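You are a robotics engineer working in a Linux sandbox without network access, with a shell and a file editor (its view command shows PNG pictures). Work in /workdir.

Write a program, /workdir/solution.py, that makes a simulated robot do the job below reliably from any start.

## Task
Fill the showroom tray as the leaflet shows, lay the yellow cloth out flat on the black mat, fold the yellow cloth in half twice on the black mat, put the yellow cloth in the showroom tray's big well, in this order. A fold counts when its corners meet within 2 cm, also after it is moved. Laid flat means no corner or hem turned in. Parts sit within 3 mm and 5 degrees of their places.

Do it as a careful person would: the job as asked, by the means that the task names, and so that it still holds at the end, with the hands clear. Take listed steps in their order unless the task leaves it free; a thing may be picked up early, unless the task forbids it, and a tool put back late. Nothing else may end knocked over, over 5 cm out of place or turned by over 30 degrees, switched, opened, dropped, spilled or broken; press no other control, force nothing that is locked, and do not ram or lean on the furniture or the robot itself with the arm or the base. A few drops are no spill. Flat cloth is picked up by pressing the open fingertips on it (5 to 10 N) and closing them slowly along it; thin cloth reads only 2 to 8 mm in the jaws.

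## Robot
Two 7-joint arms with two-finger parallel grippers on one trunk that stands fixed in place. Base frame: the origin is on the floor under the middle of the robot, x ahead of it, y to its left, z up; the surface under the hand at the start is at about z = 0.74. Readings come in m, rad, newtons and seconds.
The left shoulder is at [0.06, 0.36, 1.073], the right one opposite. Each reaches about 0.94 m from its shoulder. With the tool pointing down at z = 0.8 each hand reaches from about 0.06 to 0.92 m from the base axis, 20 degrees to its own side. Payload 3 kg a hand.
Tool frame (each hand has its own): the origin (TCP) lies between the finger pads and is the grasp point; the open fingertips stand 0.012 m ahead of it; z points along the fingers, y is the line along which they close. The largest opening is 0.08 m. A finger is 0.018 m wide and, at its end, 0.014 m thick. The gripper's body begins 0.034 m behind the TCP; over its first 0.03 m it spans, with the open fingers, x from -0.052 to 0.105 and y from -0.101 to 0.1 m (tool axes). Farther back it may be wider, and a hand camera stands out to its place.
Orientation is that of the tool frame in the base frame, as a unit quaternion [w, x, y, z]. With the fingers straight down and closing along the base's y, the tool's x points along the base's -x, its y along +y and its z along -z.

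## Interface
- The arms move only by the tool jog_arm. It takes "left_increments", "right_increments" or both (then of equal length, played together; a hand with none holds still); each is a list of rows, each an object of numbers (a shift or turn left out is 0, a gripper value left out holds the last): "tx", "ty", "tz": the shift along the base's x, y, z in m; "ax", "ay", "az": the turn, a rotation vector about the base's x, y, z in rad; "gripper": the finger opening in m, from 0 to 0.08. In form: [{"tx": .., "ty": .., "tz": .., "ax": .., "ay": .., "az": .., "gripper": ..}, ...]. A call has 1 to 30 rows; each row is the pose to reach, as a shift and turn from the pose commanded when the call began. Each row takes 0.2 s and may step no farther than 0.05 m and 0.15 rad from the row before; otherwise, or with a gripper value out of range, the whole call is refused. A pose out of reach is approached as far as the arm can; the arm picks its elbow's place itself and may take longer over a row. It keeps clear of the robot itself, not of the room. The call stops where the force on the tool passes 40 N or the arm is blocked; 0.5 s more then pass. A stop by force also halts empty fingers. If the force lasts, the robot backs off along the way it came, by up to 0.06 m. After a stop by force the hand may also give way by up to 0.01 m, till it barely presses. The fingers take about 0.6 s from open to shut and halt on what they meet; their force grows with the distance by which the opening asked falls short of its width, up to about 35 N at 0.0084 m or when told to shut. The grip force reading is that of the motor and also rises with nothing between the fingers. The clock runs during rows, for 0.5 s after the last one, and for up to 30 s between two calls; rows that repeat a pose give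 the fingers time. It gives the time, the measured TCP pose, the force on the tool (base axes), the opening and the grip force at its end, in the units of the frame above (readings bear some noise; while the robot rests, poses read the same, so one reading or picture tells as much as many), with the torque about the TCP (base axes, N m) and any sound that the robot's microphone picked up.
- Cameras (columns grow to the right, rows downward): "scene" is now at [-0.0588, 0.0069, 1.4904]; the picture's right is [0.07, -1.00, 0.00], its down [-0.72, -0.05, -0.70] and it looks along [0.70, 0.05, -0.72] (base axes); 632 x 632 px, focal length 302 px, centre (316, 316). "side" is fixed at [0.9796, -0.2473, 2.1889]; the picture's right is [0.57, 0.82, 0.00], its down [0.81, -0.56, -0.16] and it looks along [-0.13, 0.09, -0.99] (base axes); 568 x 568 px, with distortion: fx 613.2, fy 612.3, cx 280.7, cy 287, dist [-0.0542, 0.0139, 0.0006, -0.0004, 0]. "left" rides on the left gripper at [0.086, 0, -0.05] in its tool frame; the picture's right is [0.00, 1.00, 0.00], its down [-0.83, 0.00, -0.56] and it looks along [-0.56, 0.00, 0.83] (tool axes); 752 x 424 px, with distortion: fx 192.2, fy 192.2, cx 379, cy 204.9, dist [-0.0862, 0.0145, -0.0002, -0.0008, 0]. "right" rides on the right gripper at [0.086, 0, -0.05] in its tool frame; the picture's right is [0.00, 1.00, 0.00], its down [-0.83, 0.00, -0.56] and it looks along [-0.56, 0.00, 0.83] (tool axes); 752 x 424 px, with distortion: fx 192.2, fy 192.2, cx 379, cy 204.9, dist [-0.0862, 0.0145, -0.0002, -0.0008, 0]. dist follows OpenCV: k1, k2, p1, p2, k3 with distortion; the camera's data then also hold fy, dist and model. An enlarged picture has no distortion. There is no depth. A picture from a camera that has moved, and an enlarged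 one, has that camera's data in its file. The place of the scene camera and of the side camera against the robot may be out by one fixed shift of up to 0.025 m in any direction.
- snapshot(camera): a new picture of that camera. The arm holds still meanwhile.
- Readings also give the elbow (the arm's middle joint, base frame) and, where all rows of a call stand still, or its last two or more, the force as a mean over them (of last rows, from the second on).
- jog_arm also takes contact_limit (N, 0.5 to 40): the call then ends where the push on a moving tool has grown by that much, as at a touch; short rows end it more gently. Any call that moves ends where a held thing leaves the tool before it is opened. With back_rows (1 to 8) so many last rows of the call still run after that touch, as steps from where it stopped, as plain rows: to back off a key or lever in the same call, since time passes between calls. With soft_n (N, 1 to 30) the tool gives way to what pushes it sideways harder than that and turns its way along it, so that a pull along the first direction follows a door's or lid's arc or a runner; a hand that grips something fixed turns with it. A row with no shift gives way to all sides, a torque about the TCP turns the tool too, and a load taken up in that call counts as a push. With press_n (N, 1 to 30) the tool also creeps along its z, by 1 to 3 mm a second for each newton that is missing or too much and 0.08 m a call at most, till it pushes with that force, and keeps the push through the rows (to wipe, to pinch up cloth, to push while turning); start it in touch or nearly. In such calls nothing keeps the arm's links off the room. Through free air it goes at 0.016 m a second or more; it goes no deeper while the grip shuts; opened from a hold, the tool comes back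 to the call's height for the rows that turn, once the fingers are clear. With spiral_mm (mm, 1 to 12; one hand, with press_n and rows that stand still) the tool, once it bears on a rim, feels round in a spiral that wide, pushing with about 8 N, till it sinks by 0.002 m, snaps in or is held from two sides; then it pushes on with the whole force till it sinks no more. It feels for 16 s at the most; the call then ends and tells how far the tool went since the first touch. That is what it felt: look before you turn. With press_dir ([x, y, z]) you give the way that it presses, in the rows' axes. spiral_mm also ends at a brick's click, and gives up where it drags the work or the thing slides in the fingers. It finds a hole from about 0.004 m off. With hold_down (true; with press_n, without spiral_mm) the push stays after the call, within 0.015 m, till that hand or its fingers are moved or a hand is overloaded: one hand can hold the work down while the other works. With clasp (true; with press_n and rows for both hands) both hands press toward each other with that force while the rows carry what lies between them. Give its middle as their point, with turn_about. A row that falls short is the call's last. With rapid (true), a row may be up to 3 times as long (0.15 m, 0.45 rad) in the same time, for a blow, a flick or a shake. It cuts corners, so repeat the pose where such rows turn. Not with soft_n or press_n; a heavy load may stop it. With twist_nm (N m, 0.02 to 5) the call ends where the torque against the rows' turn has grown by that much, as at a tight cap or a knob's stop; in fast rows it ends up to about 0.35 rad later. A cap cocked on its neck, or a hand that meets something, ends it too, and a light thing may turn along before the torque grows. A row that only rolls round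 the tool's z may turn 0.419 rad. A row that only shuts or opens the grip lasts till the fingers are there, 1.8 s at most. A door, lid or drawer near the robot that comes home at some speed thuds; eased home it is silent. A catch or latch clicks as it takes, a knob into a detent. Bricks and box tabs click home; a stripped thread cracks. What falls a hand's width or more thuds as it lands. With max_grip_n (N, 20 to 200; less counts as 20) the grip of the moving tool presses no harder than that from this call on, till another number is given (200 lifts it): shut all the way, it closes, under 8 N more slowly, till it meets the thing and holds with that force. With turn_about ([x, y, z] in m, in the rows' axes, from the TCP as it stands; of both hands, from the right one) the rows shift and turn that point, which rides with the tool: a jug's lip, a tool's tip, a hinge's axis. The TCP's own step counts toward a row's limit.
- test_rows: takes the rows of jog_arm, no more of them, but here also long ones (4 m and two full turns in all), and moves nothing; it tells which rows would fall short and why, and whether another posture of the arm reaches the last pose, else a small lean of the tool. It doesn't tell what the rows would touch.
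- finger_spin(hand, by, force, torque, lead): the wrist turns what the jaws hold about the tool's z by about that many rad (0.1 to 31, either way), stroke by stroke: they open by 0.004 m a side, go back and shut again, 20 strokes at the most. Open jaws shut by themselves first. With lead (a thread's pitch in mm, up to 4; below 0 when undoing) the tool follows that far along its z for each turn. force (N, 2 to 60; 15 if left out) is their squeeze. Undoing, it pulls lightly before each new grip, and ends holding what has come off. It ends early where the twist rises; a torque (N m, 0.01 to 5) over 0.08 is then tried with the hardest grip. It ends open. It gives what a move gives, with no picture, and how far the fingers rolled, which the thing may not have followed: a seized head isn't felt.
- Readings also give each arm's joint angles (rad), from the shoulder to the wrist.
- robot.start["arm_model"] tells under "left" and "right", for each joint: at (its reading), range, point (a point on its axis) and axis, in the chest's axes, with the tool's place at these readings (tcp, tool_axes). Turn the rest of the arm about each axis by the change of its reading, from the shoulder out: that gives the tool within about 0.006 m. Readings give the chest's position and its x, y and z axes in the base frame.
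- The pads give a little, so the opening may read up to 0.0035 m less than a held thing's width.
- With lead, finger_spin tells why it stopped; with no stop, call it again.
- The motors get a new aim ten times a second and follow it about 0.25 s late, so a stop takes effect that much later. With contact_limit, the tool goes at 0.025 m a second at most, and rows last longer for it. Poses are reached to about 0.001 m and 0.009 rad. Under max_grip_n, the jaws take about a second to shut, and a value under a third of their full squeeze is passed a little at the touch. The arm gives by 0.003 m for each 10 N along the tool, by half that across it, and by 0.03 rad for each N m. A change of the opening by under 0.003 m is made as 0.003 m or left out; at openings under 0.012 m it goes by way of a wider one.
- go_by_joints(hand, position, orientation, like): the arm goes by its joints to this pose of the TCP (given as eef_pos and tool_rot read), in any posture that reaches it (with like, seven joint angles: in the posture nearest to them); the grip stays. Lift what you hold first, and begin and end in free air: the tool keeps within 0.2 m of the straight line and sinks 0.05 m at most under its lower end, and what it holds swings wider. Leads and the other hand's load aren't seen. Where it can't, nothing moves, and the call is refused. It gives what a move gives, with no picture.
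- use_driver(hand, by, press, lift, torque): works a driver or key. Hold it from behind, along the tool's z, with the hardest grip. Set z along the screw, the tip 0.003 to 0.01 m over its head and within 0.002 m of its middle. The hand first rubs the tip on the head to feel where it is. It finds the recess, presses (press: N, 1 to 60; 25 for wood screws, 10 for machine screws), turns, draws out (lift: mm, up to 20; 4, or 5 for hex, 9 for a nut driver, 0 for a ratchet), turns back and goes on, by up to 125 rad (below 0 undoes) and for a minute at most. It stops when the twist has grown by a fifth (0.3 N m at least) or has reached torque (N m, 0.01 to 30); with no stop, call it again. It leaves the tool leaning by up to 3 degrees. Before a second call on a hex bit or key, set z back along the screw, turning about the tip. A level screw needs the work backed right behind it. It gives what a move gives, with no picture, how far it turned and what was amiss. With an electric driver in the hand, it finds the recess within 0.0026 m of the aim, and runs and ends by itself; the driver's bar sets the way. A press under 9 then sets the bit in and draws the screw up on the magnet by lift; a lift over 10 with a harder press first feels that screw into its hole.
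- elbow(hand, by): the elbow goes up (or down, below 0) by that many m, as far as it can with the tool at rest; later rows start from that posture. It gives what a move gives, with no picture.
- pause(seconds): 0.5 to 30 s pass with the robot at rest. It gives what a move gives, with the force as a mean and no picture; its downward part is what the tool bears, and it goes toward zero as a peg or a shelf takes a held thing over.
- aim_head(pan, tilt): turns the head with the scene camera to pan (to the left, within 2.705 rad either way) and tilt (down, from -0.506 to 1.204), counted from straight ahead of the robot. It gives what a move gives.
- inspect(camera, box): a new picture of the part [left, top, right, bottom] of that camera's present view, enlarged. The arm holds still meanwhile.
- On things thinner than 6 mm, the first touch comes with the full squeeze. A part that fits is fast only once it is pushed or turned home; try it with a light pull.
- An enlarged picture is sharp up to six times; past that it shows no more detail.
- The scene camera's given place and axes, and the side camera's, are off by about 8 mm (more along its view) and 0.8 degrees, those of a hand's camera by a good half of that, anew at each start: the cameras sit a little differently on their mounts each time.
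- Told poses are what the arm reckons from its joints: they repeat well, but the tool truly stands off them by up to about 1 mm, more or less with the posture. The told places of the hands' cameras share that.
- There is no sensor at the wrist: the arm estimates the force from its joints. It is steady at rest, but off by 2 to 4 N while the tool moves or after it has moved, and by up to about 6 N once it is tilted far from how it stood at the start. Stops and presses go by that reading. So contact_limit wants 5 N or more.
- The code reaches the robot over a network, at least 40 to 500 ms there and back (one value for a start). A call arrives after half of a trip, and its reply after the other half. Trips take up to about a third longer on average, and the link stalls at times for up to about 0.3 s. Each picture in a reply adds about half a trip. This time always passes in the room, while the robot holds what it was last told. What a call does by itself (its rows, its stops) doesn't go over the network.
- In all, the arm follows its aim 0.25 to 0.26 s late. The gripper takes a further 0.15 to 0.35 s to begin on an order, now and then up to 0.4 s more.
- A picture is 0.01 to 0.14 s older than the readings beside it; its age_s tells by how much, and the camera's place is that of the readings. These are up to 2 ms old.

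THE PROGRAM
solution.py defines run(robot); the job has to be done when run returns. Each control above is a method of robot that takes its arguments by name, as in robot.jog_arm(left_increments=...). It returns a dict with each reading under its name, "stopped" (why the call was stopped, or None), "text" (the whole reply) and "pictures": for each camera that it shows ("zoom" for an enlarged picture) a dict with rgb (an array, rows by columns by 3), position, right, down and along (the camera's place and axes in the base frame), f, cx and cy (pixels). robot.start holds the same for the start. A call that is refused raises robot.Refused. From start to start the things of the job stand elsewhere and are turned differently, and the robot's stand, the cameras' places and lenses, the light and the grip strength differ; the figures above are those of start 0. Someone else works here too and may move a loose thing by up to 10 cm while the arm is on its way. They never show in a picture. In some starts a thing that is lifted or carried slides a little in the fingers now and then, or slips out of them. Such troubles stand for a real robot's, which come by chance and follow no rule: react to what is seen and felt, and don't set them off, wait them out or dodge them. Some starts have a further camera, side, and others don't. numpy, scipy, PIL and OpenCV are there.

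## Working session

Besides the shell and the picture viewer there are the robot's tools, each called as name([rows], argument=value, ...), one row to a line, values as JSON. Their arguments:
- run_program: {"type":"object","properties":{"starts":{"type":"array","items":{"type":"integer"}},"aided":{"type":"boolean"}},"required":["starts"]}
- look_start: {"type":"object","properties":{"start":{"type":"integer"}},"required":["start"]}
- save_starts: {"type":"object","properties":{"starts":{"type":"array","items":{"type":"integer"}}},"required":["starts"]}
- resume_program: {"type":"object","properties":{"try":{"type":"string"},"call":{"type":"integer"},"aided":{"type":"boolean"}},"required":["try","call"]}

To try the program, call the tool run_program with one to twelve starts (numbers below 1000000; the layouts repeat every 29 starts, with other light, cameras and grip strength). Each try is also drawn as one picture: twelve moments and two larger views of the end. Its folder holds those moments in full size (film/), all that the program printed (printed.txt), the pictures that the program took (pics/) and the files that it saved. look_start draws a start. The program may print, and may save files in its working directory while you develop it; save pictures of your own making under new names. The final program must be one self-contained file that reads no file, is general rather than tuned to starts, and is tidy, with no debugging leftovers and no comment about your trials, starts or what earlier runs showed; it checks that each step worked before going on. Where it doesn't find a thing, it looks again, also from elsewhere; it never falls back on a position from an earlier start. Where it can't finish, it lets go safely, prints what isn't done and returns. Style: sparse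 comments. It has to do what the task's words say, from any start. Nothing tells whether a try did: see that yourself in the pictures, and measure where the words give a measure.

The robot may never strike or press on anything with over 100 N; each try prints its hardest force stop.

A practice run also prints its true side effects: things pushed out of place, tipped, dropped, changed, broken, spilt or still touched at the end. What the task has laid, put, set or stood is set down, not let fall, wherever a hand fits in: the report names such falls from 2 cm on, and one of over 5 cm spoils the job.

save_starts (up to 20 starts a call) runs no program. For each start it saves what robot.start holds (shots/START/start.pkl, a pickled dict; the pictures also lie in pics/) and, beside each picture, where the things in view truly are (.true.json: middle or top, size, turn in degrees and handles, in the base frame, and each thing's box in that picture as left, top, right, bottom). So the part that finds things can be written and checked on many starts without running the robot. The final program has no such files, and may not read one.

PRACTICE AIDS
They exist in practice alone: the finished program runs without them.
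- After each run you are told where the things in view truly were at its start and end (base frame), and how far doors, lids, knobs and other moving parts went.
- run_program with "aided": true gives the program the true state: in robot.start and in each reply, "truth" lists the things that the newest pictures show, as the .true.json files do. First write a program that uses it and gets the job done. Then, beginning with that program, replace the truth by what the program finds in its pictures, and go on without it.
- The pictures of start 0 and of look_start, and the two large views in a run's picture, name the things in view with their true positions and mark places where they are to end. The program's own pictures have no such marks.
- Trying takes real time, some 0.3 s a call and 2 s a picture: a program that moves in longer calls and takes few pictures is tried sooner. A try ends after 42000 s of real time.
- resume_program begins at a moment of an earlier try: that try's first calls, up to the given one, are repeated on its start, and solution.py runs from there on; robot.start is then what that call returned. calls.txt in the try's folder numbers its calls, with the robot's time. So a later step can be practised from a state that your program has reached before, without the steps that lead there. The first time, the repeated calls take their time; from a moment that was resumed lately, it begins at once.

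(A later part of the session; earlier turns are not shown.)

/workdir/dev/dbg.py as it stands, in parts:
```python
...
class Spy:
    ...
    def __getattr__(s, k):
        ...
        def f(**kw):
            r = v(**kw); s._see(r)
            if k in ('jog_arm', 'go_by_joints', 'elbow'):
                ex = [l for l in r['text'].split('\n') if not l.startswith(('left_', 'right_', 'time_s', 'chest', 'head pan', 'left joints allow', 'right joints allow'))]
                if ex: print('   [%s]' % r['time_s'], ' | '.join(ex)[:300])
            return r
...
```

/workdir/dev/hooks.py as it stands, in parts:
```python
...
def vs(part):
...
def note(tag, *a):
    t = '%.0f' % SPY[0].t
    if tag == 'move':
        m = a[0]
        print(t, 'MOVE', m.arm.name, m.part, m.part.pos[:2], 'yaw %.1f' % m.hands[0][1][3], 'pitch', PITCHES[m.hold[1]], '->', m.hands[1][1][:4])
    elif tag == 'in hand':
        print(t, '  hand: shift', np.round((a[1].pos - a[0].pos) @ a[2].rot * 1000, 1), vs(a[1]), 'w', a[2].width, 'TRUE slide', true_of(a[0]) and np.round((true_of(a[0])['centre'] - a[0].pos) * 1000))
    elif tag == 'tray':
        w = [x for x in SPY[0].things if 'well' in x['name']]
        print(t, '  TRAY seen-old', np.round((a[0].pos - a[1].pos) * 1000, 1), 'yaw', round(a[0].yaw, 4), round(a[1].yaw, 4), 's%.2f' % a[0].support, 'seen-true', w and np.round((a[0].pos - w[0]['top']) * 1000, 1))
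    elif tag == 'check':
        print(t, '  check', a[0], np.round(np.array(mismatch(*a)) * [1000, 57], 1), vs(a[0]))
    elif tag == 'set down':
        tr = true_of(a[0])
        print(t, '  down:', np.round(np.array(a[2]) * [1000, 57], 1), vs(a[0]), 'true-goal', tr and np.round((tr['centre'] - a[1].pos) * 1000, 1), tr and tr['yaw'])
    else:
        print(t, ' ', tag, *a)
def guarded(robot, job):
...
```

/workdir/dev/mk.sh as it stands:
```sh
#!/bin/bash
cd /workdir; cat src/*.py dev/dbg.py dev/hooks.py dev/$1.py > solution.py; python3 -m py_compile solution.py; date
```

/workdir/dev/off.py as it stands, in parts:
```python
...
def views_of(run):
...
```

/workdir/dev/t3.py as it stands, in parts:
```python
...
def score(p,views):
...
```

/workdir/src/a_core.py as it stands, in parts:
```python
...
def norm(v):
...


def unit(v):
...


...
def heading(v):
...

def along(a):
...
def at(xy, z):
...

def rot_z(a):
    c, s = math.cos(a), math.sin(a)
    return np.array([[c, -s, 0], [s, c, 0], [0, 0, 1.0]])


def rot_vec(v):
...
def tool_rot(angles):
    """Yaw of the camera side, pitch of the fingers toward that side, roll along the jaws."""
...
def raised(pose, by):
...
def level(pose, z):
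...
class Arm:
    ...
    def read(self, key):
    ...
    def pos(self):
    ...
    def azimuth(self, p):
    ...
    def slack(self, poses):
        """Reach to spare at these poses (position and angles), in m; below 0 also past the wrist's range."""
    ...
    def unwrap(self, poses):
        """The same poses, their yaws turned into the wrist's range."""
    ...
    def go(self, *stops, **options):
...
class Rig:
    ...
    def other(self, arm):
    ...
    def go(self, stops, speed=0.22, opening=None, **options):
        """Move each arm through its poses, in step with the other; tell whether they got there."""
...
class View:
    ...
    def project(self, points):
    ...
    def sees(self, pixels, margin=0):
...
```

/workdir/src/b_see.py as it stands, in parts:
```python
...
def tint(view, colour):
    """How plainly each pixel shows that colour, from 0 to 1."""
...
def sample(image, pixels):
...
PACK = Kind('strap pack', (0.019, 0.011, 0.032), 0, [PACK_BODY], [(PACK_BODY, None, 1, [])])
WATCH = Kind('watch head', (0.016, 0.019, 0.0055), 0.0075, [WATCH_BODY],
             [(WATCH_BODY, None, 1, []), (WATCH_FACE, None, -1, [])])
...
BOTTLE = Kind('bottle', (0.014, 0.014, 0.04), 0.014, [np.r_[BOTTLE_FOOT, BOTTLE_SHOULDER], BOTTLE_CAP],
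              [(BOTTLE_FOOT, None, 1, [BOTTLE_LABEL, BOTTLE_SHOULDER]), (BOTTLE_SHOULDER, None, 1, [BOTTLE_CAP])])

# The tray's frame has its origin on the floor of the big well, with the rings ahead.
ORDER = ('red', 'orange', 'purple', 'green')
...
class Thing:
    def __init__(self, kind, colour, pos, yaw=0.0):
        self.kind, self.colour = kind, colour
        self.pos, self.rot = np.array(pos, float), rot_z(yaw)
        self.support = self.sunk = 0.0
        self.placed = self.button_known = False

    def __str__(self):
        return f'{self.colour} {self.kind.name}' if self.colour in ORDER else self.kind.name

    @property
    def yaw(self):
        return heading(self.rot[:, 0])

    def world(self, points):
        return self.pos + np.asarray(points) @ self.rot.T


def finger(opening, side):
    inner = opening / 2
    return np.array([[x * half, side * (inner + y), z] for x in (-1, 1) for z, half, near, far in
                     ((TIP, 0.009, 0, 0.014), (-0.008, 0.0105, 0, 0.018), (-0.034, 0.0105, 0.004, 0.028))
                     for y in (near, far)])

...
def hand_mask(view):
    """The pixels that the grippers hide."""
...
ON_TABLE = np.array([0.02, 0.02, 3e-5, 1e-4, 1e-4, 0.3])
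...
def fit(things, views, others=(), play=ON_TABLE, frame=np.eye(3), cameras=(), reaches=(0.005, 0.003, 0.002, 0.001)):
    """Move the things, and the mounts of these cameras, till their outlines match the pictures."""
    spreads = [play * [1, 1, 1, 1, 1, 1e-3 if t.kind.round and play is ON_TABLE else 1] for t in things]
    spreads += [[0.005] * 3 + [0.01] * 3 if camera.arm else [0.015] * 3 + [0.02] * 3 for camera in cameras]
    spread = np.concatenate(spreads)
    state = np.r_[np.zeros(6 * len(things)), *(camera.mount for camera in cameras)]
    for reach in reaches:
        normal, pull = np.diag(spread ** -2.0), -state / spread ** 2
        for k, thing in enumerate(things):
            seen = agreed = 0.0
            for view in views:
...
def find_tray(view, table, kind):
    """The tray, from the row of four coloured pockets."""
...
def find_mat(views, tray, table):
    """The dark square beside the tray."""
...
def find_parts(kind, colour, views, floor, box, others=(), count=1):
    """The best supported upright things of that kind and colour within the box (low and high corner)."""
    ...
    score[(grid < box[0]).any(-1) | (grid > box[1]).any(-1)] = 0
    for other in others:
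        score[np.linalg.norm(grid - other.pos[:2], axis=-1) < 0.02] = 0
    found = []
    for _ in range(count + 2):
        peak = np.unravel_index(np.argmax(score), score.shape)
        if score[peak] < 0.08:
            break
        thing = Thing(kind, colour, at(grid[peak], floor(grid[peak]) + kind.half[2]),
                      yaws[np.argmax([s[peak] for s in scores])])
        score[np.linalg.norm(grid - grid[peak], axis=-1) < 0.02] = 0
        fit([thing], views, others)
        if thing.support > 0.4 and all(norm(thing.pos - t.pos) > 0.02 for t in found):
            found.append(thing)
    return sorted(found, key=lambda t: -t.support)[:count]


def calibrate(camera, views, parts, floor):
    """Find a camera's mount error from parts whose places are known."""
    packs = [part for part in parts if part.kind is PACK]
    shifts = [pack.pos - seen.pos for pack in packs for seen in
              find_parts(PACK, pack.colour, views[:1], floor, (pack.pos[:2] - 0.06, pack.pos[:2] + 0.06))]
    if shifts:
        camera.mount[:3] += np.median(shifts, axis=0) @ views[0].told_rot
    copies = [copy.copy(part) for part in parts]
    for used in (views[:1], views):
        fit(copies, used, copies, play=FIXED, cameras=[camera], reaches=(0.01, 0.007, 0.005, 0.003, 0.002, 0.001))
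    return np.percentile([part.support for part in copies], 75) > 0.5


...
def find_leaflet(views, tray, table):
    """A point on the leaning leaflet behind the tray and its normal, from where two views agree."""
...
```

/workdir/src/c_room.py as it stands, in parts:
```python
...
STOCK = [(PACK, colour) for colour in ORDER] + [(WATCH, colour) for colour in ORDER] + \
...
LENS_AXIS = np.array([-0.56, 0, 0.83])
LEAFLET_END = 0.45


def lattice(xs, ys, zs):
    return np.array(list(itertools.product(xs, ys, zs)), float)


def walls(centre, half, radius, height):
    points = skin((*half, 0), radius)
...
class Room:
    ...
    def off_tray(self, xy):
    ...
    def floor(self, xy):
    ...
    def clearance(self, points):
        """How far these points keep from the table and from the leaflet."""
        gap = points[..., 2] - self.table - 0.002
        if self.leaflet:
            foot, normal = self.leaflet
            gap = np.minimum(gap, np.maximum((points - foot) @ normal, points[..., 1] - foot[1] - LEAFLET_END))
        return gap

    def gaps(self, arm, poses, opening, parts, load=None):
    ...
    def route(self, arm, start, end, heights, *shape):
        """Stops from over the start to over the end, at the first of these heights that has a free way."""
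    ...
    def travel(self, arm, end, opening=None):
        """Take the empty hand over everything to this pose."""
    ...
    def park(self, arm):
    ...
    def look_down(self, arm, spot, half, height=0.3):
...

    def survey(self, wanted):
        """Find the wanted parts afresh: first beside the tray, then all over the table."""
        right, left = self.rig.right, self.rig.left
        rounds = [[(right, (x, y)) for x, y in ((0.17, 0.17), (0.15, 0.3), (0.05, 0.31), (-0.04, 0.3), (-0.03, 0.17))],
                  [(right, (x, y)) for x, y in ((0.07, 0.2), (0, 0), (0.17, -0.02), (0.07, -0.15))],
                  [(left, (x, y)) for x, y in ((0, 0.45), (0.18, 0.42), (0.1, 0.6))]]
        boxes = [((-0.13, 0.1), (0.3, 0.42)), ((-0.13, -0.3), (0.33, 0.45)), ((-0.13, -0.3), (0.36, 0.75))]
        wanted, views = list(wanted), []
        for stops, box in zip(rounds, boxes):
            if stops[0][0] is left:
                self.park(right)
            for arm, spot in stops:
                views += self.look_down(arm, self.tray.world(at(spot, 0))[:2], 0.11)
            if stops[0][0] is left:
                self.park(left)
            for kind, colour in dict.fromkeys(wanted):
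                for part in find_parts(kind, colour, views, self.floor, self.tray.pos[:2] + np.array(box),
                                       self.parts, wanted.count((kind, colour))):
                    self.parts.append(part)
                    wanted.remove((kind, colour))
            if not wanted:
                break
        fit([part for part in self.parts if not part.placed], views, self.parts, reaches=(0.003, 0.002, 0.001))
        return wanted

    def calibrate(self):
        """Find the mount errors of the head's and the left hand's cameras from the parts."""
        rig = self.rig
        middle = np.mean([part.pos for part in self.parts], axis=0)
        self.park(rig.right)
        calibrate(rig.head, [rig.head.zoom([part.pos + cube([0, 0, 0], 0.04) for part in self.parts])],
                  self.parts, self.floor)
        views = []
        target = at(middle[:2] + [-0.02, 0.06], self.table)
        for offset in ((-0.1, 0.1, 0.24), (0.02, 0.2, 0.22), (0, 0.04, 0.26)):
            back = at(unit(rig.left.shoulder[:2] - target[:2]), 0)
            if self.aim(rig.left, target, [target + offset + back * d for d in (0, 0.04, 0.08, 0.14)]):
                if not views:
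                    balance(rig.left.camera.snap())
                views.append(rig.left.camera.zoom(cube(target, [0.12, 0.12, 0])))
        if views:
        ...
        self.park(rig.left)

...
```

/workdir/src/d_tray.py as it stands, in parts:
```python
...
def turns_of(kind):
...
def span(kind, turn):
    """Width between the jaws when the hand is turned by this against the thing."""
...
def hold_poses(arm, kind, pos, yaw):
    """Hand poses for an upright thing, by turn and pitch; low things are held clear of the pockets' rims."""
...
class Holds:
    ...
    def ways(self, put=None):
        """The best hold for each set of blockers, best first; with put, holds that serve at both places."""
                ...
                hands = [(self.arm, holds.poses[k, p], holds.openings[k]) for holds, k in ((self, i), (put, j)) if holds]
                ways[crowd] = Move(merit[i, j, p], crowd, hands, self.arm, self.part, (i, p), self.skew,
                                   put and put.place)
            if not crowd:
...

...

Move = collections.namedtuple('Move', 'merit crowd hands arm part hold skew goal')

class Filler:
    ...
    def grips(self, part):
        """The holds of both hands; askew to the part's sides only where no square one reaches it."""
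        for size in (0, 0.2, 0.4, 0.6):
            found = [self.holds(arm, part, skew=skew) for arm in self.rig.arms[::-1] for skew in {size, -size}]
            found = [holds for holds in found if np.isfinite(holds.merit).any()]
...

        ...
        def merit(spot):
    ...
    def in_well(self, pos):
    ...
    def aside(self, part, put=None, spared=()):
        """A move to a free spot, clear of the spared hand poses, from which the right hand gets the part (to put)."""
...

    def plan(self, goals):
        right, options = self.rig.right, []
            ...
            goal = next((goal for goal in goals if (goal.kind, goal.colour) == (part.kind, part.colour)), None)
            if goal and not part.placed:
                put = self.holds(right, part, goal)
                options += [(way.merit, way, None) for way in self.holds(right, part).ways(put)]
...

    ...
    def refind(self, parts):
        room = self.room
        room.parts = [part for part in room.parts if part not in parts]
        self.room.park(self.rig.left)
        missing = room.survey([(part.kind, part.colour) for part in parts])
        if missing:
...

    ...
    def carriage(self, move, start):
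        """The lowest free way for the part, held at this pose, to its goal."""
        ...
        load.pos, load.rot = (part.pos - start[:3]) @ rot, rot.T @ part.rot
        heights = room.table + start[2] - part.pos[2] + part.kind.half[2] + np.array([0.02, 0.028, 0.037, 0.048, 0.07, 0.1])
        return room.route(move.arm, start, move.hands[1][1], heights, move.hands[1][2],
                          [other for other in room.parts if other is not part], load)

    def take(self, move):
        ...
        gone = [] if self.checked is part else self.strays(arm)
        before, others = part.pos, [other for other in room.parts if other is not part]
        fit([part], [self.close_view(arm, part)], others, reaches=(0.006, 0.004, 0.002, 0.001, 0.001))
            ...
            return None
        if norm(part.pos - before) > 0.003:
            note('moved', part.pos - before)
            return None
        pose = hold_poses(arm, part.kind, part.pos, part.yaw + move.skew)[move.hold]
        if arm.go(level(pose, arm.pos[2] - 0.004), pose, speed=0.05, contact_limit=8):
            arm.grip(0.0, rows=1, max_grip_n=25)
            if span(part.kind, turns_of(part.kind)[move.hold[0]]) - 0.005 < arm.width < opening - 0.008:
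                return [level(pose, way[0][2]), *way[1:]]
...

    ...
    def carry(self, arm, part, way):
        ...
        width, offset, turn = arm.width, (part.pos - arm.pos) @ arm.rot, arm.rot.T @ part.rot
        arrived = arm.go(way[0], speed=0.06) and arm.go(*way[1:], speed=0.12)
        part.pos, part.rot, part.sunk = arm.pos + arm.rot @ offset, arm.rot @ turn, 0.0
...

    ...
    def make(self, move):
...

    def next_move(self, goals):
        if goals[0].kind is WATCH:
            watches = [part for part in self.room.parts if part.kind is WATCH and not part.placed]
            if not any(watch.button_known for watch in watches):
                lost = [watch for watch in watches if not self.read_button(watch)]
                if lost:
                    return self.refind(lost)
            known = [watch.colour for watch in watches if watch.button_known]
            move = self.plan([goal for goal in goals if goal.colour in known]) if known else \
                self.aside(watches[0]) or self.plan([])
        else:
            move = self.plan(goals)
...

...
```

View /workdir/tmp/m1.png

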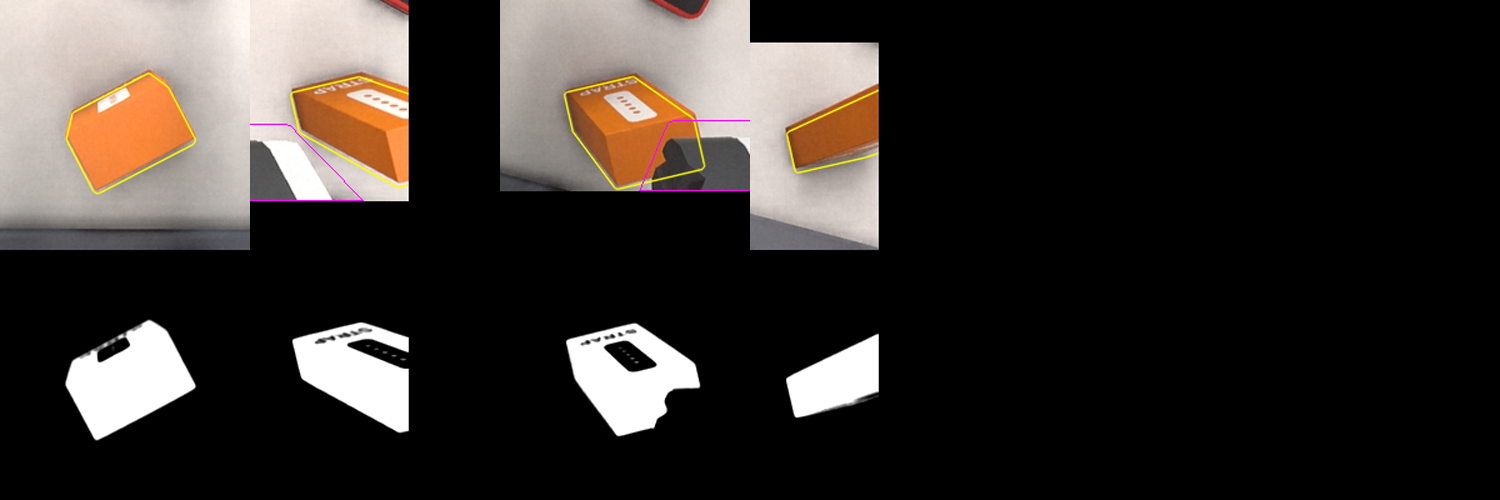

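```bash
cd /workdir && python3 - <<'E'
p='src/b_see.py'; s=open(p).read()
s=s.replace('''    def world(self, points):
        return self.pos + np.asarray(points) @ self.rot.T
''','''    @property
    def fallen(self):
        return self.rot[2, 2] < 0.7

    def rest(self, rot, floor):
        """Turn the thing and put it on a floor of this height."""
        self.rot = rot
        self.pos[2] = floor - (self.kind.bodies[0] @ rot[2]).min()
        return self

    def world(self, points):
        return self.pos + np.asarray(points) @ self.rot.T
''')
s=s.replace("1e-3 if t.kind.round and play is ON_TABLE else 1]","1e-3 if t.kind.round and not t.fallen else 1]")
old=s[s.index("        thing = Thing(kind, colour, at(grid[peak], floor"):s.index("def calibrate(")]
new='''        near = np.linalg.norm(grid - grid[peak], axis=-1)
        guesses = [(grid[peak], rot_z(yaws[np.argmax([s[peak] for s in scores])]))]
        if kind.tall:
            middle = np.average(grid, axis=(0, 1), weights=plan ** 2 * (near < 0.05))
            guesses += [(middle, rot_z(yaw) @ rot_vec(tip)) for tip, turns in POSTURES[kind] for yaw in turns]
        tried = []
        for xy, rot in guesses:
            tried.append(Thing(kind, colour, at(xy, 0)).rest(rot, floor(xy)))
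            fit(tried[-1:], views, others, reaches=(0.014, 0.009, 0.005, 0.003, 0.002, 0.001)[2 * (not kind.tall):])
            if tried[-1].support > 0.72:
                break
        thing = max(tried, key=lambda t: t.support)
        thing.rest(thing.rot, floor(thing.pos[:2]))
        score[near < 0.02] = 0
        if thing.support > 0.4 and all(norm(thing.pos - t.pos) > 0.02 for t in found):
            found.append(thing)
        if sum(t.support > 0.65 for t in found) >= count:
            break
    return sorted(found, key=lambda t: -t.support)[:count]


def label_up(views, pack):
    """Turn a fallen pack's frame so that its z points to the end with the white strip."""
    strip, vote = lattice((-0.004, 0.004), [0.011], np.linspace(0.014, 0.024, 6)), 0.0
    for view, face in itertools.product(views, (-1, 1)):
        pixels = view.project(pack.world([strip * [1, face, end] for end in (1, -1)]))
        facing = face * unit(view.eye - pack.pos) @ pack.rot[:, 1]
        if facing > 0.15 and view.sees(pixels).all() and not sample(hand_mask(view), pixels).any():
            vote += facing * np.diff(sample(tint(view, pack.colour), pixels).mean(1))[0]
    if vote < 0:
        pack.rot = pack.rot @ rot_vec([math.pi, 0, 0])


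'''
s=s.replace(old,new)
s=s.replace('''# The tray's frame has''','''SIXTHS, QUARTER = np.arange(12) * math.pi / 6, math.pi / 2
POSTURES = {PACK: [(tip, SIXTHS[:6]) for tip in ((0, 0, 0), (QUARTER, 0, 0), (0, QUARTER, 0))],
            BOTTLE: [((0, 0, 0), [0]), ((QUARTER, 0, 0), SIXTHS)]}

# The tray's frame has''')
open(p,'w').write(s)

p='src/a_core.py'; s=open(p).read()
s=s.replace('''def rot_z(a):''','''def lattice(*axes):
    return np.array(list(itertools.product(*axes)), float)


def rot_z(a):''')
open(p,'w').write(s)

p='src/c_room.py'; s=open(p).read()
s=s.replace('''def lattice(xs, ys, zs):
    return np.array(list(itertools.product(xs, ys, zs)), float)


''','')
s=s.replace("LEAFLET_END = 0.45\n","LEAFLET_END, WALL = 0.45, -0.32\n")
s=s.replace('''        """How far these points keep from the table and from the leaflet."""
        gap = points[..., 2] - self.table - 0.002
        if self.leaflet:
            foot, normal = self.leaflet
            gap = np.minimum(gap, np.maximum((points - foot) @ normal, points[..., 1] - foot[1] - LEAFLET_END))
        return gap
''','''        """How far these points keep from the table, and from the leaflet and the wall by the tray."""
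        gap = points[..., 2] - self.table - 0.002
        if self.leaflet:
            foot, normal = self.leaflet
            side = points[..., 1] - foot[1]
            gap = np.min([gap, np.maximum((points - foot) @ normal, side - LEAFLET_END), side - WALL], axis=0)
        return gap
''')
old=s[s.index("    def survey(self, wanted):"):s.index("    def calibrate(self):")]
new='''    def survey(self, wanted, near=()):
        """Find the wanted parts afresh: near these places, then beside the tray, then all over the table."""
        rig, origin = self.rig, self.tray.pos[:2]
        rounds = [[xy + side for xy in near for side in ((0.04, 0.03), (-0.04, -0.03))],
                  origin + [(0.17, 0.17), (0.15, 0.32), (0.05, 0.34), (-0.05, 0.33), (-0.03, 0.17)],
                  origin + [(0.07, 0.2), (0, 0), (0.17, -0.02), (0.07, -0.12), (0, 0.46), (0.18, 0.44), (0.1, 0.6)]]
        wanted, views, spots = list(wanted), [], []
        rig.left.busy = False
        for stops in rounds:
            for spot in stops:
                views += self.look_over(spot)
                spots.append(spot)
            for kind, colour in dict.fromkeys(wanted * bool(views)):
                box = np.min(spots, axis=0) - 0.13, np.max(spots, axis=0) + 0.13
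                for part in find_parts(kind, colour, views, self.floor, box, self.parts, wanted.count((kind, colour))):
                    if part.fallen or part.support < 0.55 or \\
                            sum(view.sees(view.project(part.world(kind.skin))).all() for view in views) < 1 + kind.tall:
                        views += self.look_over(part.pos[:2] + [0.02, 0]) + self.look_over(part.pos[:2] - [0.03, 0.03])
                        box = part.pos[:2] - 0.03, part.pos[:2] + 0.03
                        part = next(iter(find_parts(kind, colour, views[-2:], self.floor, box, self.parts)), None)
                    if part:
                        if part.fallen and kind is PACK:
                            label_up(views, part)
                        self.parts.append(part)
                        wanted.remove((kind, colour))
            if not wanted:
                break
        for part in self.parts:
            seen = copy.copy(part)
            fit([seen], views, [other for other in self.parts if other is not part], reaches=(0.003, 0.002, 0.001))
            if seen.support > 0.5 and not part.placed:
                part.pos, part.rot = seen.pos, seen.rot
        return wanted

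    def look_over(self, spot):
        """A view from above, by the right hand where it gets there."""
        for arm in self.rig.arms[::-1]:
            if norm(spot - arm.shoulder[:2]) < 0.93:
                self.park(self.rig.other(arm))
                views = self.look_down(arm, spot, 0.11)
                if views:
                    return views
        return []

'''.replace("        rig.left.busy = False\n","").replace("rig, origin = self.rig, self.tray.pos[:2]","origin = self.tray.pos[:2]")
s=s.replace(old,new)
s=s.replace('''    def calibrate(self):
        """Find the mount errors of the head's and the left hand's cameras from the parts."""''','''    def calibrate(self):
        """Find the mount errors of the head's and the left hand's cameras from the parts."""''')
open(p,'w').write(s)

p='src/d_tray.py'; s=open(p).read()
s=s.replace("ways[crowd] = Move(merit[i, j, p], crowd, hands, self.arm, self.part, (i, p), self.skew,\n                                   put and put.place)",
 "width = span(self.part.kind, turns_of(self.part.kind)[i])\n                ways[crowd] = Move(merit[i, j, p], crowd, hands, self.arm, self.part, width, self.skew, put and put.place)")
s=s.replace("'merit crowd hands arm part hold skew goal'","'merit crowd hands arm part width skew goal'")
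s=s.replace('''        for size in (0, 0.2, 0.4, 0.6):
            found =''','''        for size in (0, 0.2, 0.4, 0.6) * (not part.fallen):
            found =''')
s=s.replace('''    def plan(self, goals):''','''    def raising(self, part):
        """A move that stands a fallen part up; else one that lays it handier, or clears the way to it."""
        room, kind, top = self.room, part.kind, part.rot[:, 2]
        width = span(kind, QUARTER * (abs(part.rot[2, 0]) < 0.7))
        grip = at(part.pos + top * (kind.half[2] - 0.01), max(part.pos[2], room.floor(part.pos[:2]) + 0.017))
        others, spots, blocked = [other for other in room.parts if other is not part], self.spots(part), []
        holds = [(0, -0.35, QUARTER), (0, -0.2, QUARTER)] + [(flip, p, 0) for p in (0, 0.3, 0.55) for flip in (math.pi, 0)]
        for (flip, pitch, rise), arm in itertools.product(holds, self.rig.arms[::-1]):
            start, opening = arm.unwrap(np.r_[grip, heading(top) + flip, pitch, 0]), width + 0.011
            gaps = room.gaps(arm, start, opening, others)
            crowd = tuple(other for other in others if gaps[other][0] < 0.002)
            if min(arm.slack([start, raised(start, 0.09)])) < 0.004 or gaps[None][0] < 0.001:
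                continue
            move = Move(0, crowd, [(arm, start, opening)], arm, part, width, 0, None)
            blocked += [move] * bool(crowd)
            for spot, turn in itertools.product(spots * (not crowd), (0, 0.5, -0.3, 1.0)):
                yaw = arm.azimuth(spot) + arm.side * turn + (0 if rise else math.pi - flip)
                swing = tool_rot([yaw, pitch + rise, 0]) @ tool_rot(start[3:]).T
                goal = Thing(kind, part.colour, spot).rest(swing @ part.rot, room.floor(spot[:2]))
                end = arm.unwrap(np.r_[goal.pos + swing @ (grip - part.pos), yaw, pitch + rise, 0])
                roomy = rise or not self.in_well(spot) and all(norm(other.pos - spot) > 0.075 for other in others)
                if roomy and arm.slack(end) > 0.03 and room.gap(arm, end, opening, others)[0] > 0.003:
                    move = move._replace(hands=[move.hands[0], (arm, end, opening)], goal=goal)
                    if self.carriage(move, start):
                        return move
        return next(filter(None, map(self.clear, blocked)), None)

    def plan(self, goals):''')
s=s.replace('''        room.parts = [part for part in room.parts if part not in parts]
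        self.room.park(self.rig.left)
        missing = room.survey([(part.kind, part.colour) for part in parts])''','''        room.parts = [part for part in room.parts if part not in parts]
        missing = room.survey([(part.kind, part.colour) for part in parts], [part.pos[:2] for part in parts])''')
s=s.replace('''        heights = room.table + start[2] - part.pos[2] + part.kind.half[2] + np.array([0.02, 0.028, 0.037, 0.048, 0.07, 0.1])
        return room.route(move.arm, start, move.hands[1][1], heights, move.hands[1][2],
                          [other for other in room.parts if other is not part], load)''','''        _, end, opening = move.hands[1]
        heights = room.table + end[2] - room.floor(move.goal.pos[:2]) + np.array([0.02, 0.028, 0.037, 0.048, 0.07, 0.1])
        return room.route(move.arm, start, end, heights, opening, [other for other in room.parts if other is not part], load)''')
s=s.replace("before, others = part.pos, [other","before, others = copy.copy(part), [other")
s=s.replace('''        if norm(part.pos - before) > 0.003:
            note('moved', part.pos - before)
            return None
        pose = hold_poses(arm, part.kind, part.pos, part.yaw + move.skew)[move.hold]
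''','''        turn = part.rot @ before.rot.T
        if norm(part.pos - before.pos) > 0.003 or abs(heading(turn[:, 0])) > 0.1:
            note('moved', part.pos - before.pos)
            return None
        pose = np.r_[part.pos + turn @ (pose[:3] - before.pos), pose[3] + heading(turn[:, 0]), pose[4:]]
''')
s=s.replace("if span(part.kind, turns_of(part.kind)[move.hold[0]]) - 0.005 < arm.width < opening - 0.008:","if move.width - 0.005 < arm.width < opening - 0.008:")
s=s.replace("arrived = arm.go(way[0], speed=0.06) and arm.go(*way[1:], speed=0.12)","arrived = arm.go(way[0], speed=0.05) and arm.go(*way[1:], speed=0.06 if part.kind.tall else 0.11)")
s=s.replace('''    def next_move(self, goals):
        if goals[0].kind is WATCH:''','''    def next_move(self, goals):
        fallen = [part for part in self.room.parts if part.fallen]
        if fallen:
            move = next(filter(None, map(self.raising, fallen)), None) or self.plan(goals)
        elif goals[0].kind is WATCH:''')
s=s.replace("            if goal and not part.placed:\n","            if goal and not part.placed and not part.fallen and (part.button_known or part.kind is not WATCH):\n")
s=s.replace('''            known = [watch.colour for watch in watches if watch.button_known]
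            move = self.plan([goal for goal in goals if goal.colour in known]) if known else \\
                self.aside(watches[0]) or self.plan([])
''','''            move = self.plan(goals) or self.aside(watches[0])
''')
open(p,'w').write(s)
p='dev/hooks.py'; s=open(p).read()
s=s.replace("PITCHES[m.hold[1]]","m.hands[0][1][4], m.hands[1][1][4]")
open(p,'w').write(s)
p='dev/dbg.py'; s=open(p).read()
s=s.replace("'left joints allow', 'right joints allow'","'left joints allow', 'right joints allow', 'stops so far', 'hardest press'")
open(p,'w').write(s)
E
cat > dev/t22.py <<'E'
exec(open('/workdir/dev/off.py').read())
for run,t0,t1,col in (('019_start62',0,50,'orange'),('019_start80',340,380,'green'),('019_start80',0,50,'green'),('019_start89',330,345,'red'),('019_start62',312,400,'orange')):
    V,cams=views_of(run); sv=[v for t,v in V if 'look_down' in t and t0<=float(t.split('@')[1])<=t1]
    for v in sv: v.camera.mount,v.camera.gain=v.saved
    tr=[t for v in sv for t in v.things if t['name']==col+' strap pack'][-1]; c=np.array(tr['centre']); t=time.time()
    F=find_parts(PACK,col,sv,lambda xy:0.74+0*xy[...,0],(c[:2]-0.13,c[:2]+0.2))
    for f in F:
        if f.fallen: label_up(sv,f)
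        print(run,len(sv),(f.pos-c)*1000,f.support,f.rot[:,2],tr,round(time.time()-t,1))
    if not F: print(run,'none',tr)
E
python3 dev/t22.py
```

```text
019_start62 8 [-0.2824  2.1039  0.    ] 0.82264674 [-0. -0.  1.] {'name': 'orange strap pack', 'centre': [0.823, -0.197, 0.772], 'size': [0.038, 0.022, 0.064], 'yaw': 28.0, 'tilt': 0, 'foot_top_z': [0.74, 0.804]} 0.3
019_start80 12 [ 1.7402 -0.8579 -1.    ] 0.480011 [-0.  0.  1.] {'name': 'green strap pack', 'centre': [0.531, 0.086, 0.773], 'size': [0.038, 0.022, 0.064], 'yaw': 43.0, 'tilt': 3, 'foot_top_z': [0.74, 0.806]} 1.2
019_start80 6 [ 2.2493 -0.1222 -1.    ] 0.7 [ 0. -0.  1.] {'name': 'green strap pack', 'centre': [0.531, 0.086, 0.773], 'size': [0.038, 0.022, 0.064], 'yaw': 43.0, 'tilt': 3, 'foot_top_z': [0.74, 0.806]} 0.4
019_start89 5 [-1.4315  0.8591  0.    ] 0.9614396 [-0.9588  0.2842 -0.    ] {'name': 'red strap pack', 'centre': [0.709, -0.013, 0.751], 'size': [0.038, 0.022, 0.064], 'yaw': -106.0, 'tilt': 90, 'foot_top_z': [0.74, 0.762]} 0.3
019_start62 none {'name': 'orange strap pack', 'centre': [0.777, -0.556, 0.762], 'size': [0.038, 0.022, 0.064], 'yaw': -8.0, 'tilt': 91, 'foot_top_z': [0.748, 0.775]}
```

```bash
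cd /workdir && cat > dev/m_fall.py <<'E'

def job(robot):
    room = Room(Rig(robot)); arm = room.rig.right
    room.find_tray(); room.find_leaflet()
    print('missing', room.survey(STOCK), robot.t)
    room.calibrate(); room.find_mat()
    F = Filler(room); done = []
    for kind in (PACK, BOTTLE):
        best = None
        for p in [p for p in room.parts if p.kind is kind]:
            for a in (p.yaw + np.array([1, 3]) * QUARTER if kind is PACK else SIXTHS):
                d = along(a); s = arm.unwrap(np.r_[p.pos[:2] - 0.045 * d, p.pos[2] + kind.half[2] + 0.002, arm.azimuth(p.pos) - 1.0, 0, 0])
                land = p.pos[:2] + 0.05 * d
                m = min(norm(o.pos[:2] - land) for o in room.parts + done if o is not p)
                if arm.slack(s) > 0.04 and room.gap(arm, s, 0.0)[0] > 0.003 and land[0] > room.tray.pos[0] - 0.06 and room.off_tray(land) > 0.04 and (not best or m > best[0]): best = (m, p, s, d)
        if not best: continue
        _, p, s, d = best
        room.travel(arm, level(s, 0.86), 0.0); arm.go(s); arm.go(s + np.r_[0.05 * d, 0, 0, 0, 0], speed=0.06); arm.go(level(arm.pose, 0.88))
        F.refind([p]); print('fell', [(str(q), q.fallen, q.rot[:, 2], vs(q)) for q in room.parts if q.kind is kind and q.colour == p.colour])
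    for _ in range(7):
        if not any(p.fallen for p in room.parts): return 'STOOD'
        move = F.next_move(F.steps[0]); room.park(room.rig.other(move.arm)); note('move', move); F.make(move)
def run(robot): guarded(robot, job)
E
dev/mk.sh m_fall
```

```text
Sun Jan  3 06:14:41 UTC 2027
```

run_program(starts=[62,80,64], aided=true)

```text
start 62: the program ran to its end; ended at 210 s after 148 calls; force stops 0; side effects: none; picture: runs/020_start62/film.png
truly, at the start (base frame, m): small cleaner bottle middle [0.65, 0.018, 0.78], turned -12.0 degrees; round watch charger middle [0.543, -0.195, 0.746], turned -93.0 degrees; green watch head middle [0.722, -0.16, 0.745], turned -65.0 degrees; green strap pack middle [0.76, -0.044, 0.772], turned 175.0 degrees; round watch charger middle [0.666, -0.039, 0.746], turned -144.0 degrees; purple watch head middle [0.585, -0.11, 0.745], turned 81.0 degrees; purple strap pack middle [0.772, 0.011, 0.772], turned -96.0 degrees; round watch charger middle [0.871, -0.038, 0.746], turned -129.0 degrees; orange watch head middle [0.644, -0.181, 0.745], turned 4.0 degrees; orange strap pack middle [0.823, -0.197, 0.772], turned 28.0 degrees; round watch charger middle [0.57, 0.005, 0.746], turned 158.0 degrees; red watch head middle [0.842, -0.123, 0.745], turned -14.0 degrees; red strap pack middle [0.651, -0.103, 0.772], turned -28.0 degrees; yellow cloth middle [0.761, 0.232, 0.762], its own corners [[0.765, 0.32, 0.743], [0.759, 0.231, 0.743], [0.727, 0.109, 0.743], [0.701, 0.264, 0.743]], 25% lying open; black mat top [0.73, 0.24, 0.742], turned -90.0 degrees; showroom tray's big well top [0.638, -0.335, 0.748], turned -90.0 degrees
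truly, at the end (base frame, m): small cleaner bottle middle [0.653, 0.072, 0.756], turned -4.0 degrees; round watch charger middle [0.543, -0.195, 0.746], turned -93.0 degrees; green watch head middle [0.722, -0.16, 0.745], turned -65.0 degrees; green strap pack middle [0.76, -0.044, 0.772], turned 175.0 degrees; round watch charger middle [0.666, -0.039, 0.746], turned -144.0 degrees; purple watch head middle [0.585, -0.11, 0.745], turned 81.0 degrees; purple strap pack middle [0.772, 0.011, 0.772], turned -96.0 degrees; round watch charger middle [0.871, -0.038, 0.746], turned -129.0 degrees; orange watch head middle [0.639, -0.279, 0.753], turned 0.0 degrees; orange strap pack middle [0.823, -0.197, 0.772], turned 28.0 degrees; round watch charger middle [0.57, 0.005, 0.746], turned 158.0 degrees; red watch head middle [0.842, -0.123, 0.745], turned -14.0 degrees; red strap pack middle [0.584, -0.389, 0.78], turned 86.0 degrees; yellow cloth middle [0.761, 0.232, 0.762], its own corners [[0.765, 0.32, 0.743], [0.759, 0.231, 0.743], [0.727, 0.109, 0.743], [0.701, 0.264, 0.743]], 25% lying open; black mat top [0.73, 0.24, 0.742], turned -90.0 degrees; showroom tray's big well top [0.638, -0.335, 0.748], turned -90.0 degrees
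None

start 80: the program ran to its end; ended at 226 s after 136 calls; force stops 0; side effects: none; picture: runs/020_start80/film.png
truly, at the start (base frame, m): small cleaner bottle middle [0.666, 0.041, 0.78], turned -139.0 degrees; round watch charger middle [0.658, -0.027, 0.746], turned -67.0 degrees; green watch head middle [0.725, -0.191, 0.745], turned -82.0 degrees; green strap pack middle [0.531, 0.086, 0.773], turned 43.0 degrees; round watch charger middle [0.655, -0.112, 0.746], turned 177.0 degrees; purple watch head middle [0.84, -0.003, 0.745], turned -85.0 degrees; purple strap pack middle [0.74, -0.036, 0.772], turned 12.0 degrees; round watch charger middle [0.771, 0.038, 0.746], turned 48.0 degrees; orange watch head middle [0.607, -0.168, 0.745], turned 177.0 degrees; orange strap pack middle [0.562, -0.091, 0.772], turned 5.0 degrees; round watch charger middle [0.803, -0.153, 0.746], turned 164.0 degrees; red watch head middle [0.79, -0.093, 0.745], turned 156.0 degrees; red strap pack middle [0.548, -0.003, 0.772], turned 29.0 degrees; yellow cloth middle [0.697, 0.241, 0.76], its own corners [[0.687, 0.341, 0.743], [0.678, 0.256, 0.745], [0.68, 0.109, 0.743], [0.628, 0.239, 0.744]], 26% lying open; black mat top [0.73, 0.24, 0.742], turned -90.0 degrees; showroom tray's big well top [0.638, -0.335, 0.748], turned -90.0 degrees
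truly, at the end (base frame, m): small cleaner bottle middle [0.583, -0.391, 0.788], turned -139.0 degrees; round watch charger middle [0.658, -0.027, 0.746], turned -67.0 degrees; green watch head middle [0.725, -0.191, 0.745], turned -82.0 degrees; green strap pack middle [0.531, 0.086, 0.773], turned 43.0 degrees; round watch charger middle [0.655, -0.112, 0.746], turned 177.0 degrees; purple watch head middle [0.84, -0.003, 0.745], turned -85.0 degrees; purple strap pack middle [0.582, -0.281, 0.78], turned 70.0 degrees; round watch charger middle [0.637, -0.281, 0.754], turned -58.0 degrees; orange watch head middle [0.607, -0.168, 0.745], turned 177.0 degrees; orange strap pack middle [0.562, -0.091, 0.772], turned 5.0 degrees; round watch charger middle [0.803, -0.153, 0.746], turned 164.0 degrees; red watch head middle [0.79, -0.093, 0.745], turned 156.0 degrees; red strap pack middle [0.548, -0.003, 0.772], turned 29.0 degrees; yellow cloth middle [0.698, 0.241, 0.76], its own corners [[0.687, 0.341, 0.743], [0.678, 0.256, 0.745], [0.671, 0.11, 0.743], [0.628, 0.239, 0.744]], 26% lying open; black mat top [0.73, 0.24, 0.742], turned -90.0 degrees; showroom tray's big well top [0.638, -0.335, 0.748], turned -90.0 degrees
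STOOD

start 64: the program ran to its end; ended at 196 s after 115 calls; force stops 0; side effects: none; picture: runs/020_start64/film.png
truly, at the start (base frame, m): small cleaner bottle middle [0.754, -0.111, 0.78], turned 4.0 degrees; round watch charger middle [0.56, -0.032, 0.746], turned 36.0 degrees; green watch head middle [0.697, -0.251, 0.745], turned -60.0 degrees; green strap pack middle [0.619, -0.041, 0.772], turned 58.0 degrees; round watch charger middle [0.71, -0.178, 0.746], turned 35.0 degrees; purple watch head middle [0.758, -0.251, 0.745], turned -84.0 degrees; purple strap pack middle [0.592, -0.173, 0.772], turned -26.0 degrees; round watch charger middle [0.846, -0.129, 0.746], turned -1.0 degrees; orange watch head middle [0.561, -0.233, 0.745], turned -67.0 degrees; orange strap pack middle [0.592, -0.116, 0.772], turned -109.0 degrees; round watch charger middle [0.74, -0.037, 0.746], turned 90.0 degrees; red watch head middle [0.902, -0.203, 0.745], turned -11.0 degrees; red strap pack middle [0.855, -0.043, 0.772], turned 50.0 degrees; yellow cloth middle [0.659, 0.204, 0.757], its own corners [[0.702, 0.307, 0.743], [0.677, 0.217, 0.742], [0.602, 0.062, 0.743], [0.58, 0.235, 0.747]], 28% lying open; black mat top [0.73, 0.19, 0.742], turned -90.0 degrees; showroom tray's big well top [0.638, -0.385, 0.748], turned -90.0 degrees
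truly, at the end (base frame, m): small cleaner bottle middle [0.777, -0.154, 0.754], turned 48.0 degrees; round watch charger middle [0.56, -0.032, 0.746], turned 36.0 degrees; green watch head middle [0.697, -0.251, 0.745], turned -60.0 degrees; green strap pack middle [0.583, -0.385, 0.78], turned 87.0 degrees; round watch charger middle [0.71, -0.178, 0.746], turned 35.0 degrees; purple watch head middle [0.758, -0.251, 0.745], turned -84.0 degrees; purple strap pack middle [0.592, -0.173, 0.772], turned -26.0 degrees; round watch charger middle [0.846, -0.129, 0.746], turned -1.0 degrees; orange watch head middle [0.561, -0.233, 0.745], turned -67.0 degrees; orange strap pack middle [0.592, -0.116, 0.772], turned -109.0 degrees; round watch charger middle [0.74, -0.037, 0.746], turned 90.0 degrees; red watch head middle [0.902, -0.203, 0.745], turned -11.0 degrees; red strap pack middle [0.855, -0.043, 0.772], turned 50.0 degrees; yellow cloth middle [0.659, 0.204, 0.757], its own corners [[0.702, 0.307, 0.743], [0.677, 0.217, 0.742], [0.602, 0.062, 0.743], [0.58, 0.235, 0.747]], 28% lying open; black mat top [0.73, 0.19, 0.742], turned -90.0 degrees; showroom tray's big well top [0.638, -0.385, 0.748], turned -90.0 degrees
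None
```

```bash
cd /workdir && for s in 62 80 64; do echo == $s; grep -v 'hand: shift\|lowered' runs/020_start$s/log.txt | cut -c1-190 | sed -n '3,22p'; done
```

```text
== 62
fell [('bottle', np.True_, array([-0.0716, -0.9974,  0.    ]), 'err [ -1.3 -23.   -2. ] yaw 0 tilt 90/89 s0.41')]
128 MOVE right bottle [0.6517 0.049 ] yaw -1.6 pitch 0.0 0.0 -> [ 0.6753 -0.107   0.7571 -2.7516]
139   bad grip 0.0
149 MOVE right orange watch head [ 0.6432 -0.1808] yaw -4.6 pitch 0.35 0.35 -> [ 0.6384 -0.281   0.7677 -4.7124]
172   down: [1.1 0. ] err [0.4 0.5 0.6] yaw 0 tilt 0/0 s0.86 true-goal [ 0.6 -0.2 -0.6] 0.0
172 MOVE right red strap pack [ 0.6274 -0.1395] yaw -2.0 pitch -0.2 1.3707963267948966 -> [ 0.577  -0.3884  0.8021 -0.0548]
179   moved [0.0045 0.0011 0.    ]
179 MOVE right red strap pack [ 0.6319 -0.1384] yaw -2.0 pitch -0.2 1.3707963267948966 -> [ 0.577  -0.3884  0.8021 -0.0548]
205   down: [0.9 0.4] err [-0.1  0.6  0.1] yaw 0 tilt 0/0 s0.82 true-goal [ 1.  -0.3 -0.1] 86.0
205 MOVE right bottle [0.6515 0.0492] yaw -1.6 pitch 0.0 0.0 -> [ 0.6145 -0.1847  0.7571 -2.8353]
   [208.0] right hand out of reach, approached as far as the arm can: row 10 (row 10: joint 5, 6 at its end (1 is at the shoulder); short by 0.006 m and 0.035 rad)
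208   no way True
208 MOVE right bottle [0.6515 0.0492] yaw -1.6 pitch 0.0 0.0 -> [ 0.6145 -0.1847  0.7571 -2.8353]
   [209.0] right hand out of reach, approached as far as the arm can: row 1 (row 1: joint 5, 6 at its end (1 is at the shoulder); short by 0.017 m and 0.087 rad)
209   no way True
209 MOVE right bottle [0.6515 0.0492] yaw -1.6 pitch 0.0 0.0 -> [ 0.6145 -0.1847  0.7571 -2.8353]
   [209.9] right hand out of reach, approached as far as the arm can: row 1 (row 1: joint 5, 6 at its end (1 is at the shoulder); short by 0.017 m and 0.087 rad)
210   no way True
== 80
fell [('bottle', np.False_, array([ 0., -0.,  1.]), 'err [-0.1 -0.4 -0.1] yaw 0 tilt 0/0 s0.60')]
101 MOVE right charger [0.7719 0.0379] yaw 0.3 pitch 0.2 0.2 -> [ 0.6375 -0.28    0.7674 -1.5708]
123   down: [0.4 0. ] err [ 0.4  0.1 -0.6] yaw 0 tilt 0/0 s0.82 true-goal [-0.5  0.2  0.6] -58.0
123 MOVE right bottle [0.6659 0.0406] yaw -0.3 pitch 0.0 0.0 -> [ 0.5834 -0.3917  0.8209 -0.2618]
148   down: [1. 0.] err [ 1.   0.1 -0.1] yaw 0 tilt 0/0 s0.78 true-goal [-0.4  0.7  0.1] -139.0
150 MOVE left purple strap pack [0.732  0.0057] yaw 1.8 pitch -0.35 1.2207963267948965 -> [ 0.7059  0.0322  0.7939 -0.772 ]
   [172.3] left hand out of reach, approached as far as the arm can: row 2 (row 2: joint 2, 5 at its end (1 is at the shoulder); short by 0.011 m and 0.017 rad)
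175   down: [7.6 4.5] err [ 31.5 -27.4  18.9] yaw -6 tilt 0/90 s0.01 true-goal [-31.2  35.  -18.9] -133.0
191 MOVE right purple strap pack [0.6796 0.0633] yaw -3.9 pitch -0.35 1.2207963267948965 -> [ 0.5769 -0.2796  0.8019 -0.3508]
225   down: [0.8 0.1] err [-0.2 -0.5 -0.1] yaw 180 tilt 0/0 s0.76 true-goal [-0.5  0.7  0.1] 70.0
== 64
fell [('bottle', np.True_, array([-0.5257,  0.8507, -0.    ]), 'err [-12.3  19.6   0. ] yaw 0 tilt 90/90 s0.42')]
103 MOVE right green strap pack [ 0.6549 -0.0646] yaw -3.7 pitch 0.3 0.3 -> [ 0.8003 -0.2215  0.7571  0.4936]
134   down: [0.7 0.4] err [-1.  -0.1  0.1] yaw -0 tilt 90/90 s0.66 true-goal [ 0.3  0.1 -0.1] -62.0
134 MOVE right green strap pack [ 0.819  -0.2111] yaw -2.7 pitch -0.2 1.3707963267948966 -> [ 0.5767 -0.3853  0.8021 -0.0486]
142   gone bottle 0.74549437
154 MOVE right green strap pack [ 0.8198 -0.2106] yaw -2.7 pitch -0.2 1.3707963267948966 -> [ 0.5767 -0.3853  0.8021 -0.0486]
187   down: [0.5 0.2] err [ 0.1 -0.4  0.1] yaw 0 tilt 0/0 s0.84 true-goal [ 0.3  0.6 -0.1] 87.0
187 MOVE right bottle [ 0.7592 -0.138 ] yaw -3.9 pitch -0.35 1.2207963267948965 -> [ 0.5797 -0.3292  0.8181 -0.4435]
   [191.5] right hand out of reach, approached as far as the arm can: row 11 (row 11: joint 5, 6 at its end (1 is at the shoulder); short by 0.006 m and 0.07 rad)
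192   no way True
192 MOVE right bottle [ 0.7592 -0.138 ] yaw -3.9 pitch -0.35 1.2207963267948965 -> [ 0.5797 -0.3292  0.8181 -0.4435]
   [193.1] right hand out of reach, approached as far as the arm can: row 1 (row 1: joint 5, 6 at its end (1 is at the shoulder); short by 0.007 m and 0.087 rad)
193   no way True
193 MOVE right bottle [ 0.7592 -0.138 ] yaw -3.9 pitch -0.35 1.2207963267948965 -> [ 0.5797 -0.3292  0.8181 -0.4435]
   [194.8] right hand out of reach, approached as far as the arm can: row 1 (row 1: joint 5, 6 at its end (1 is at the shoulder); short by 0.007 m and 0.087 rad)
195   no way True
195 MOVE right bottle [ 0.7592 -0.138 ] yaw -3.9 pitch -0.35 1.2207963267948965 -> [ 0.5797 -0.3292  0.8181 -0.4435]
   [196.4] right hand out of reach, approached as far as the arm can: row 1 (row 1: joint 5, 6 at its end (1 is at the shoulder); short by 0.008 m and 0.105 rad)
196   no way True
```

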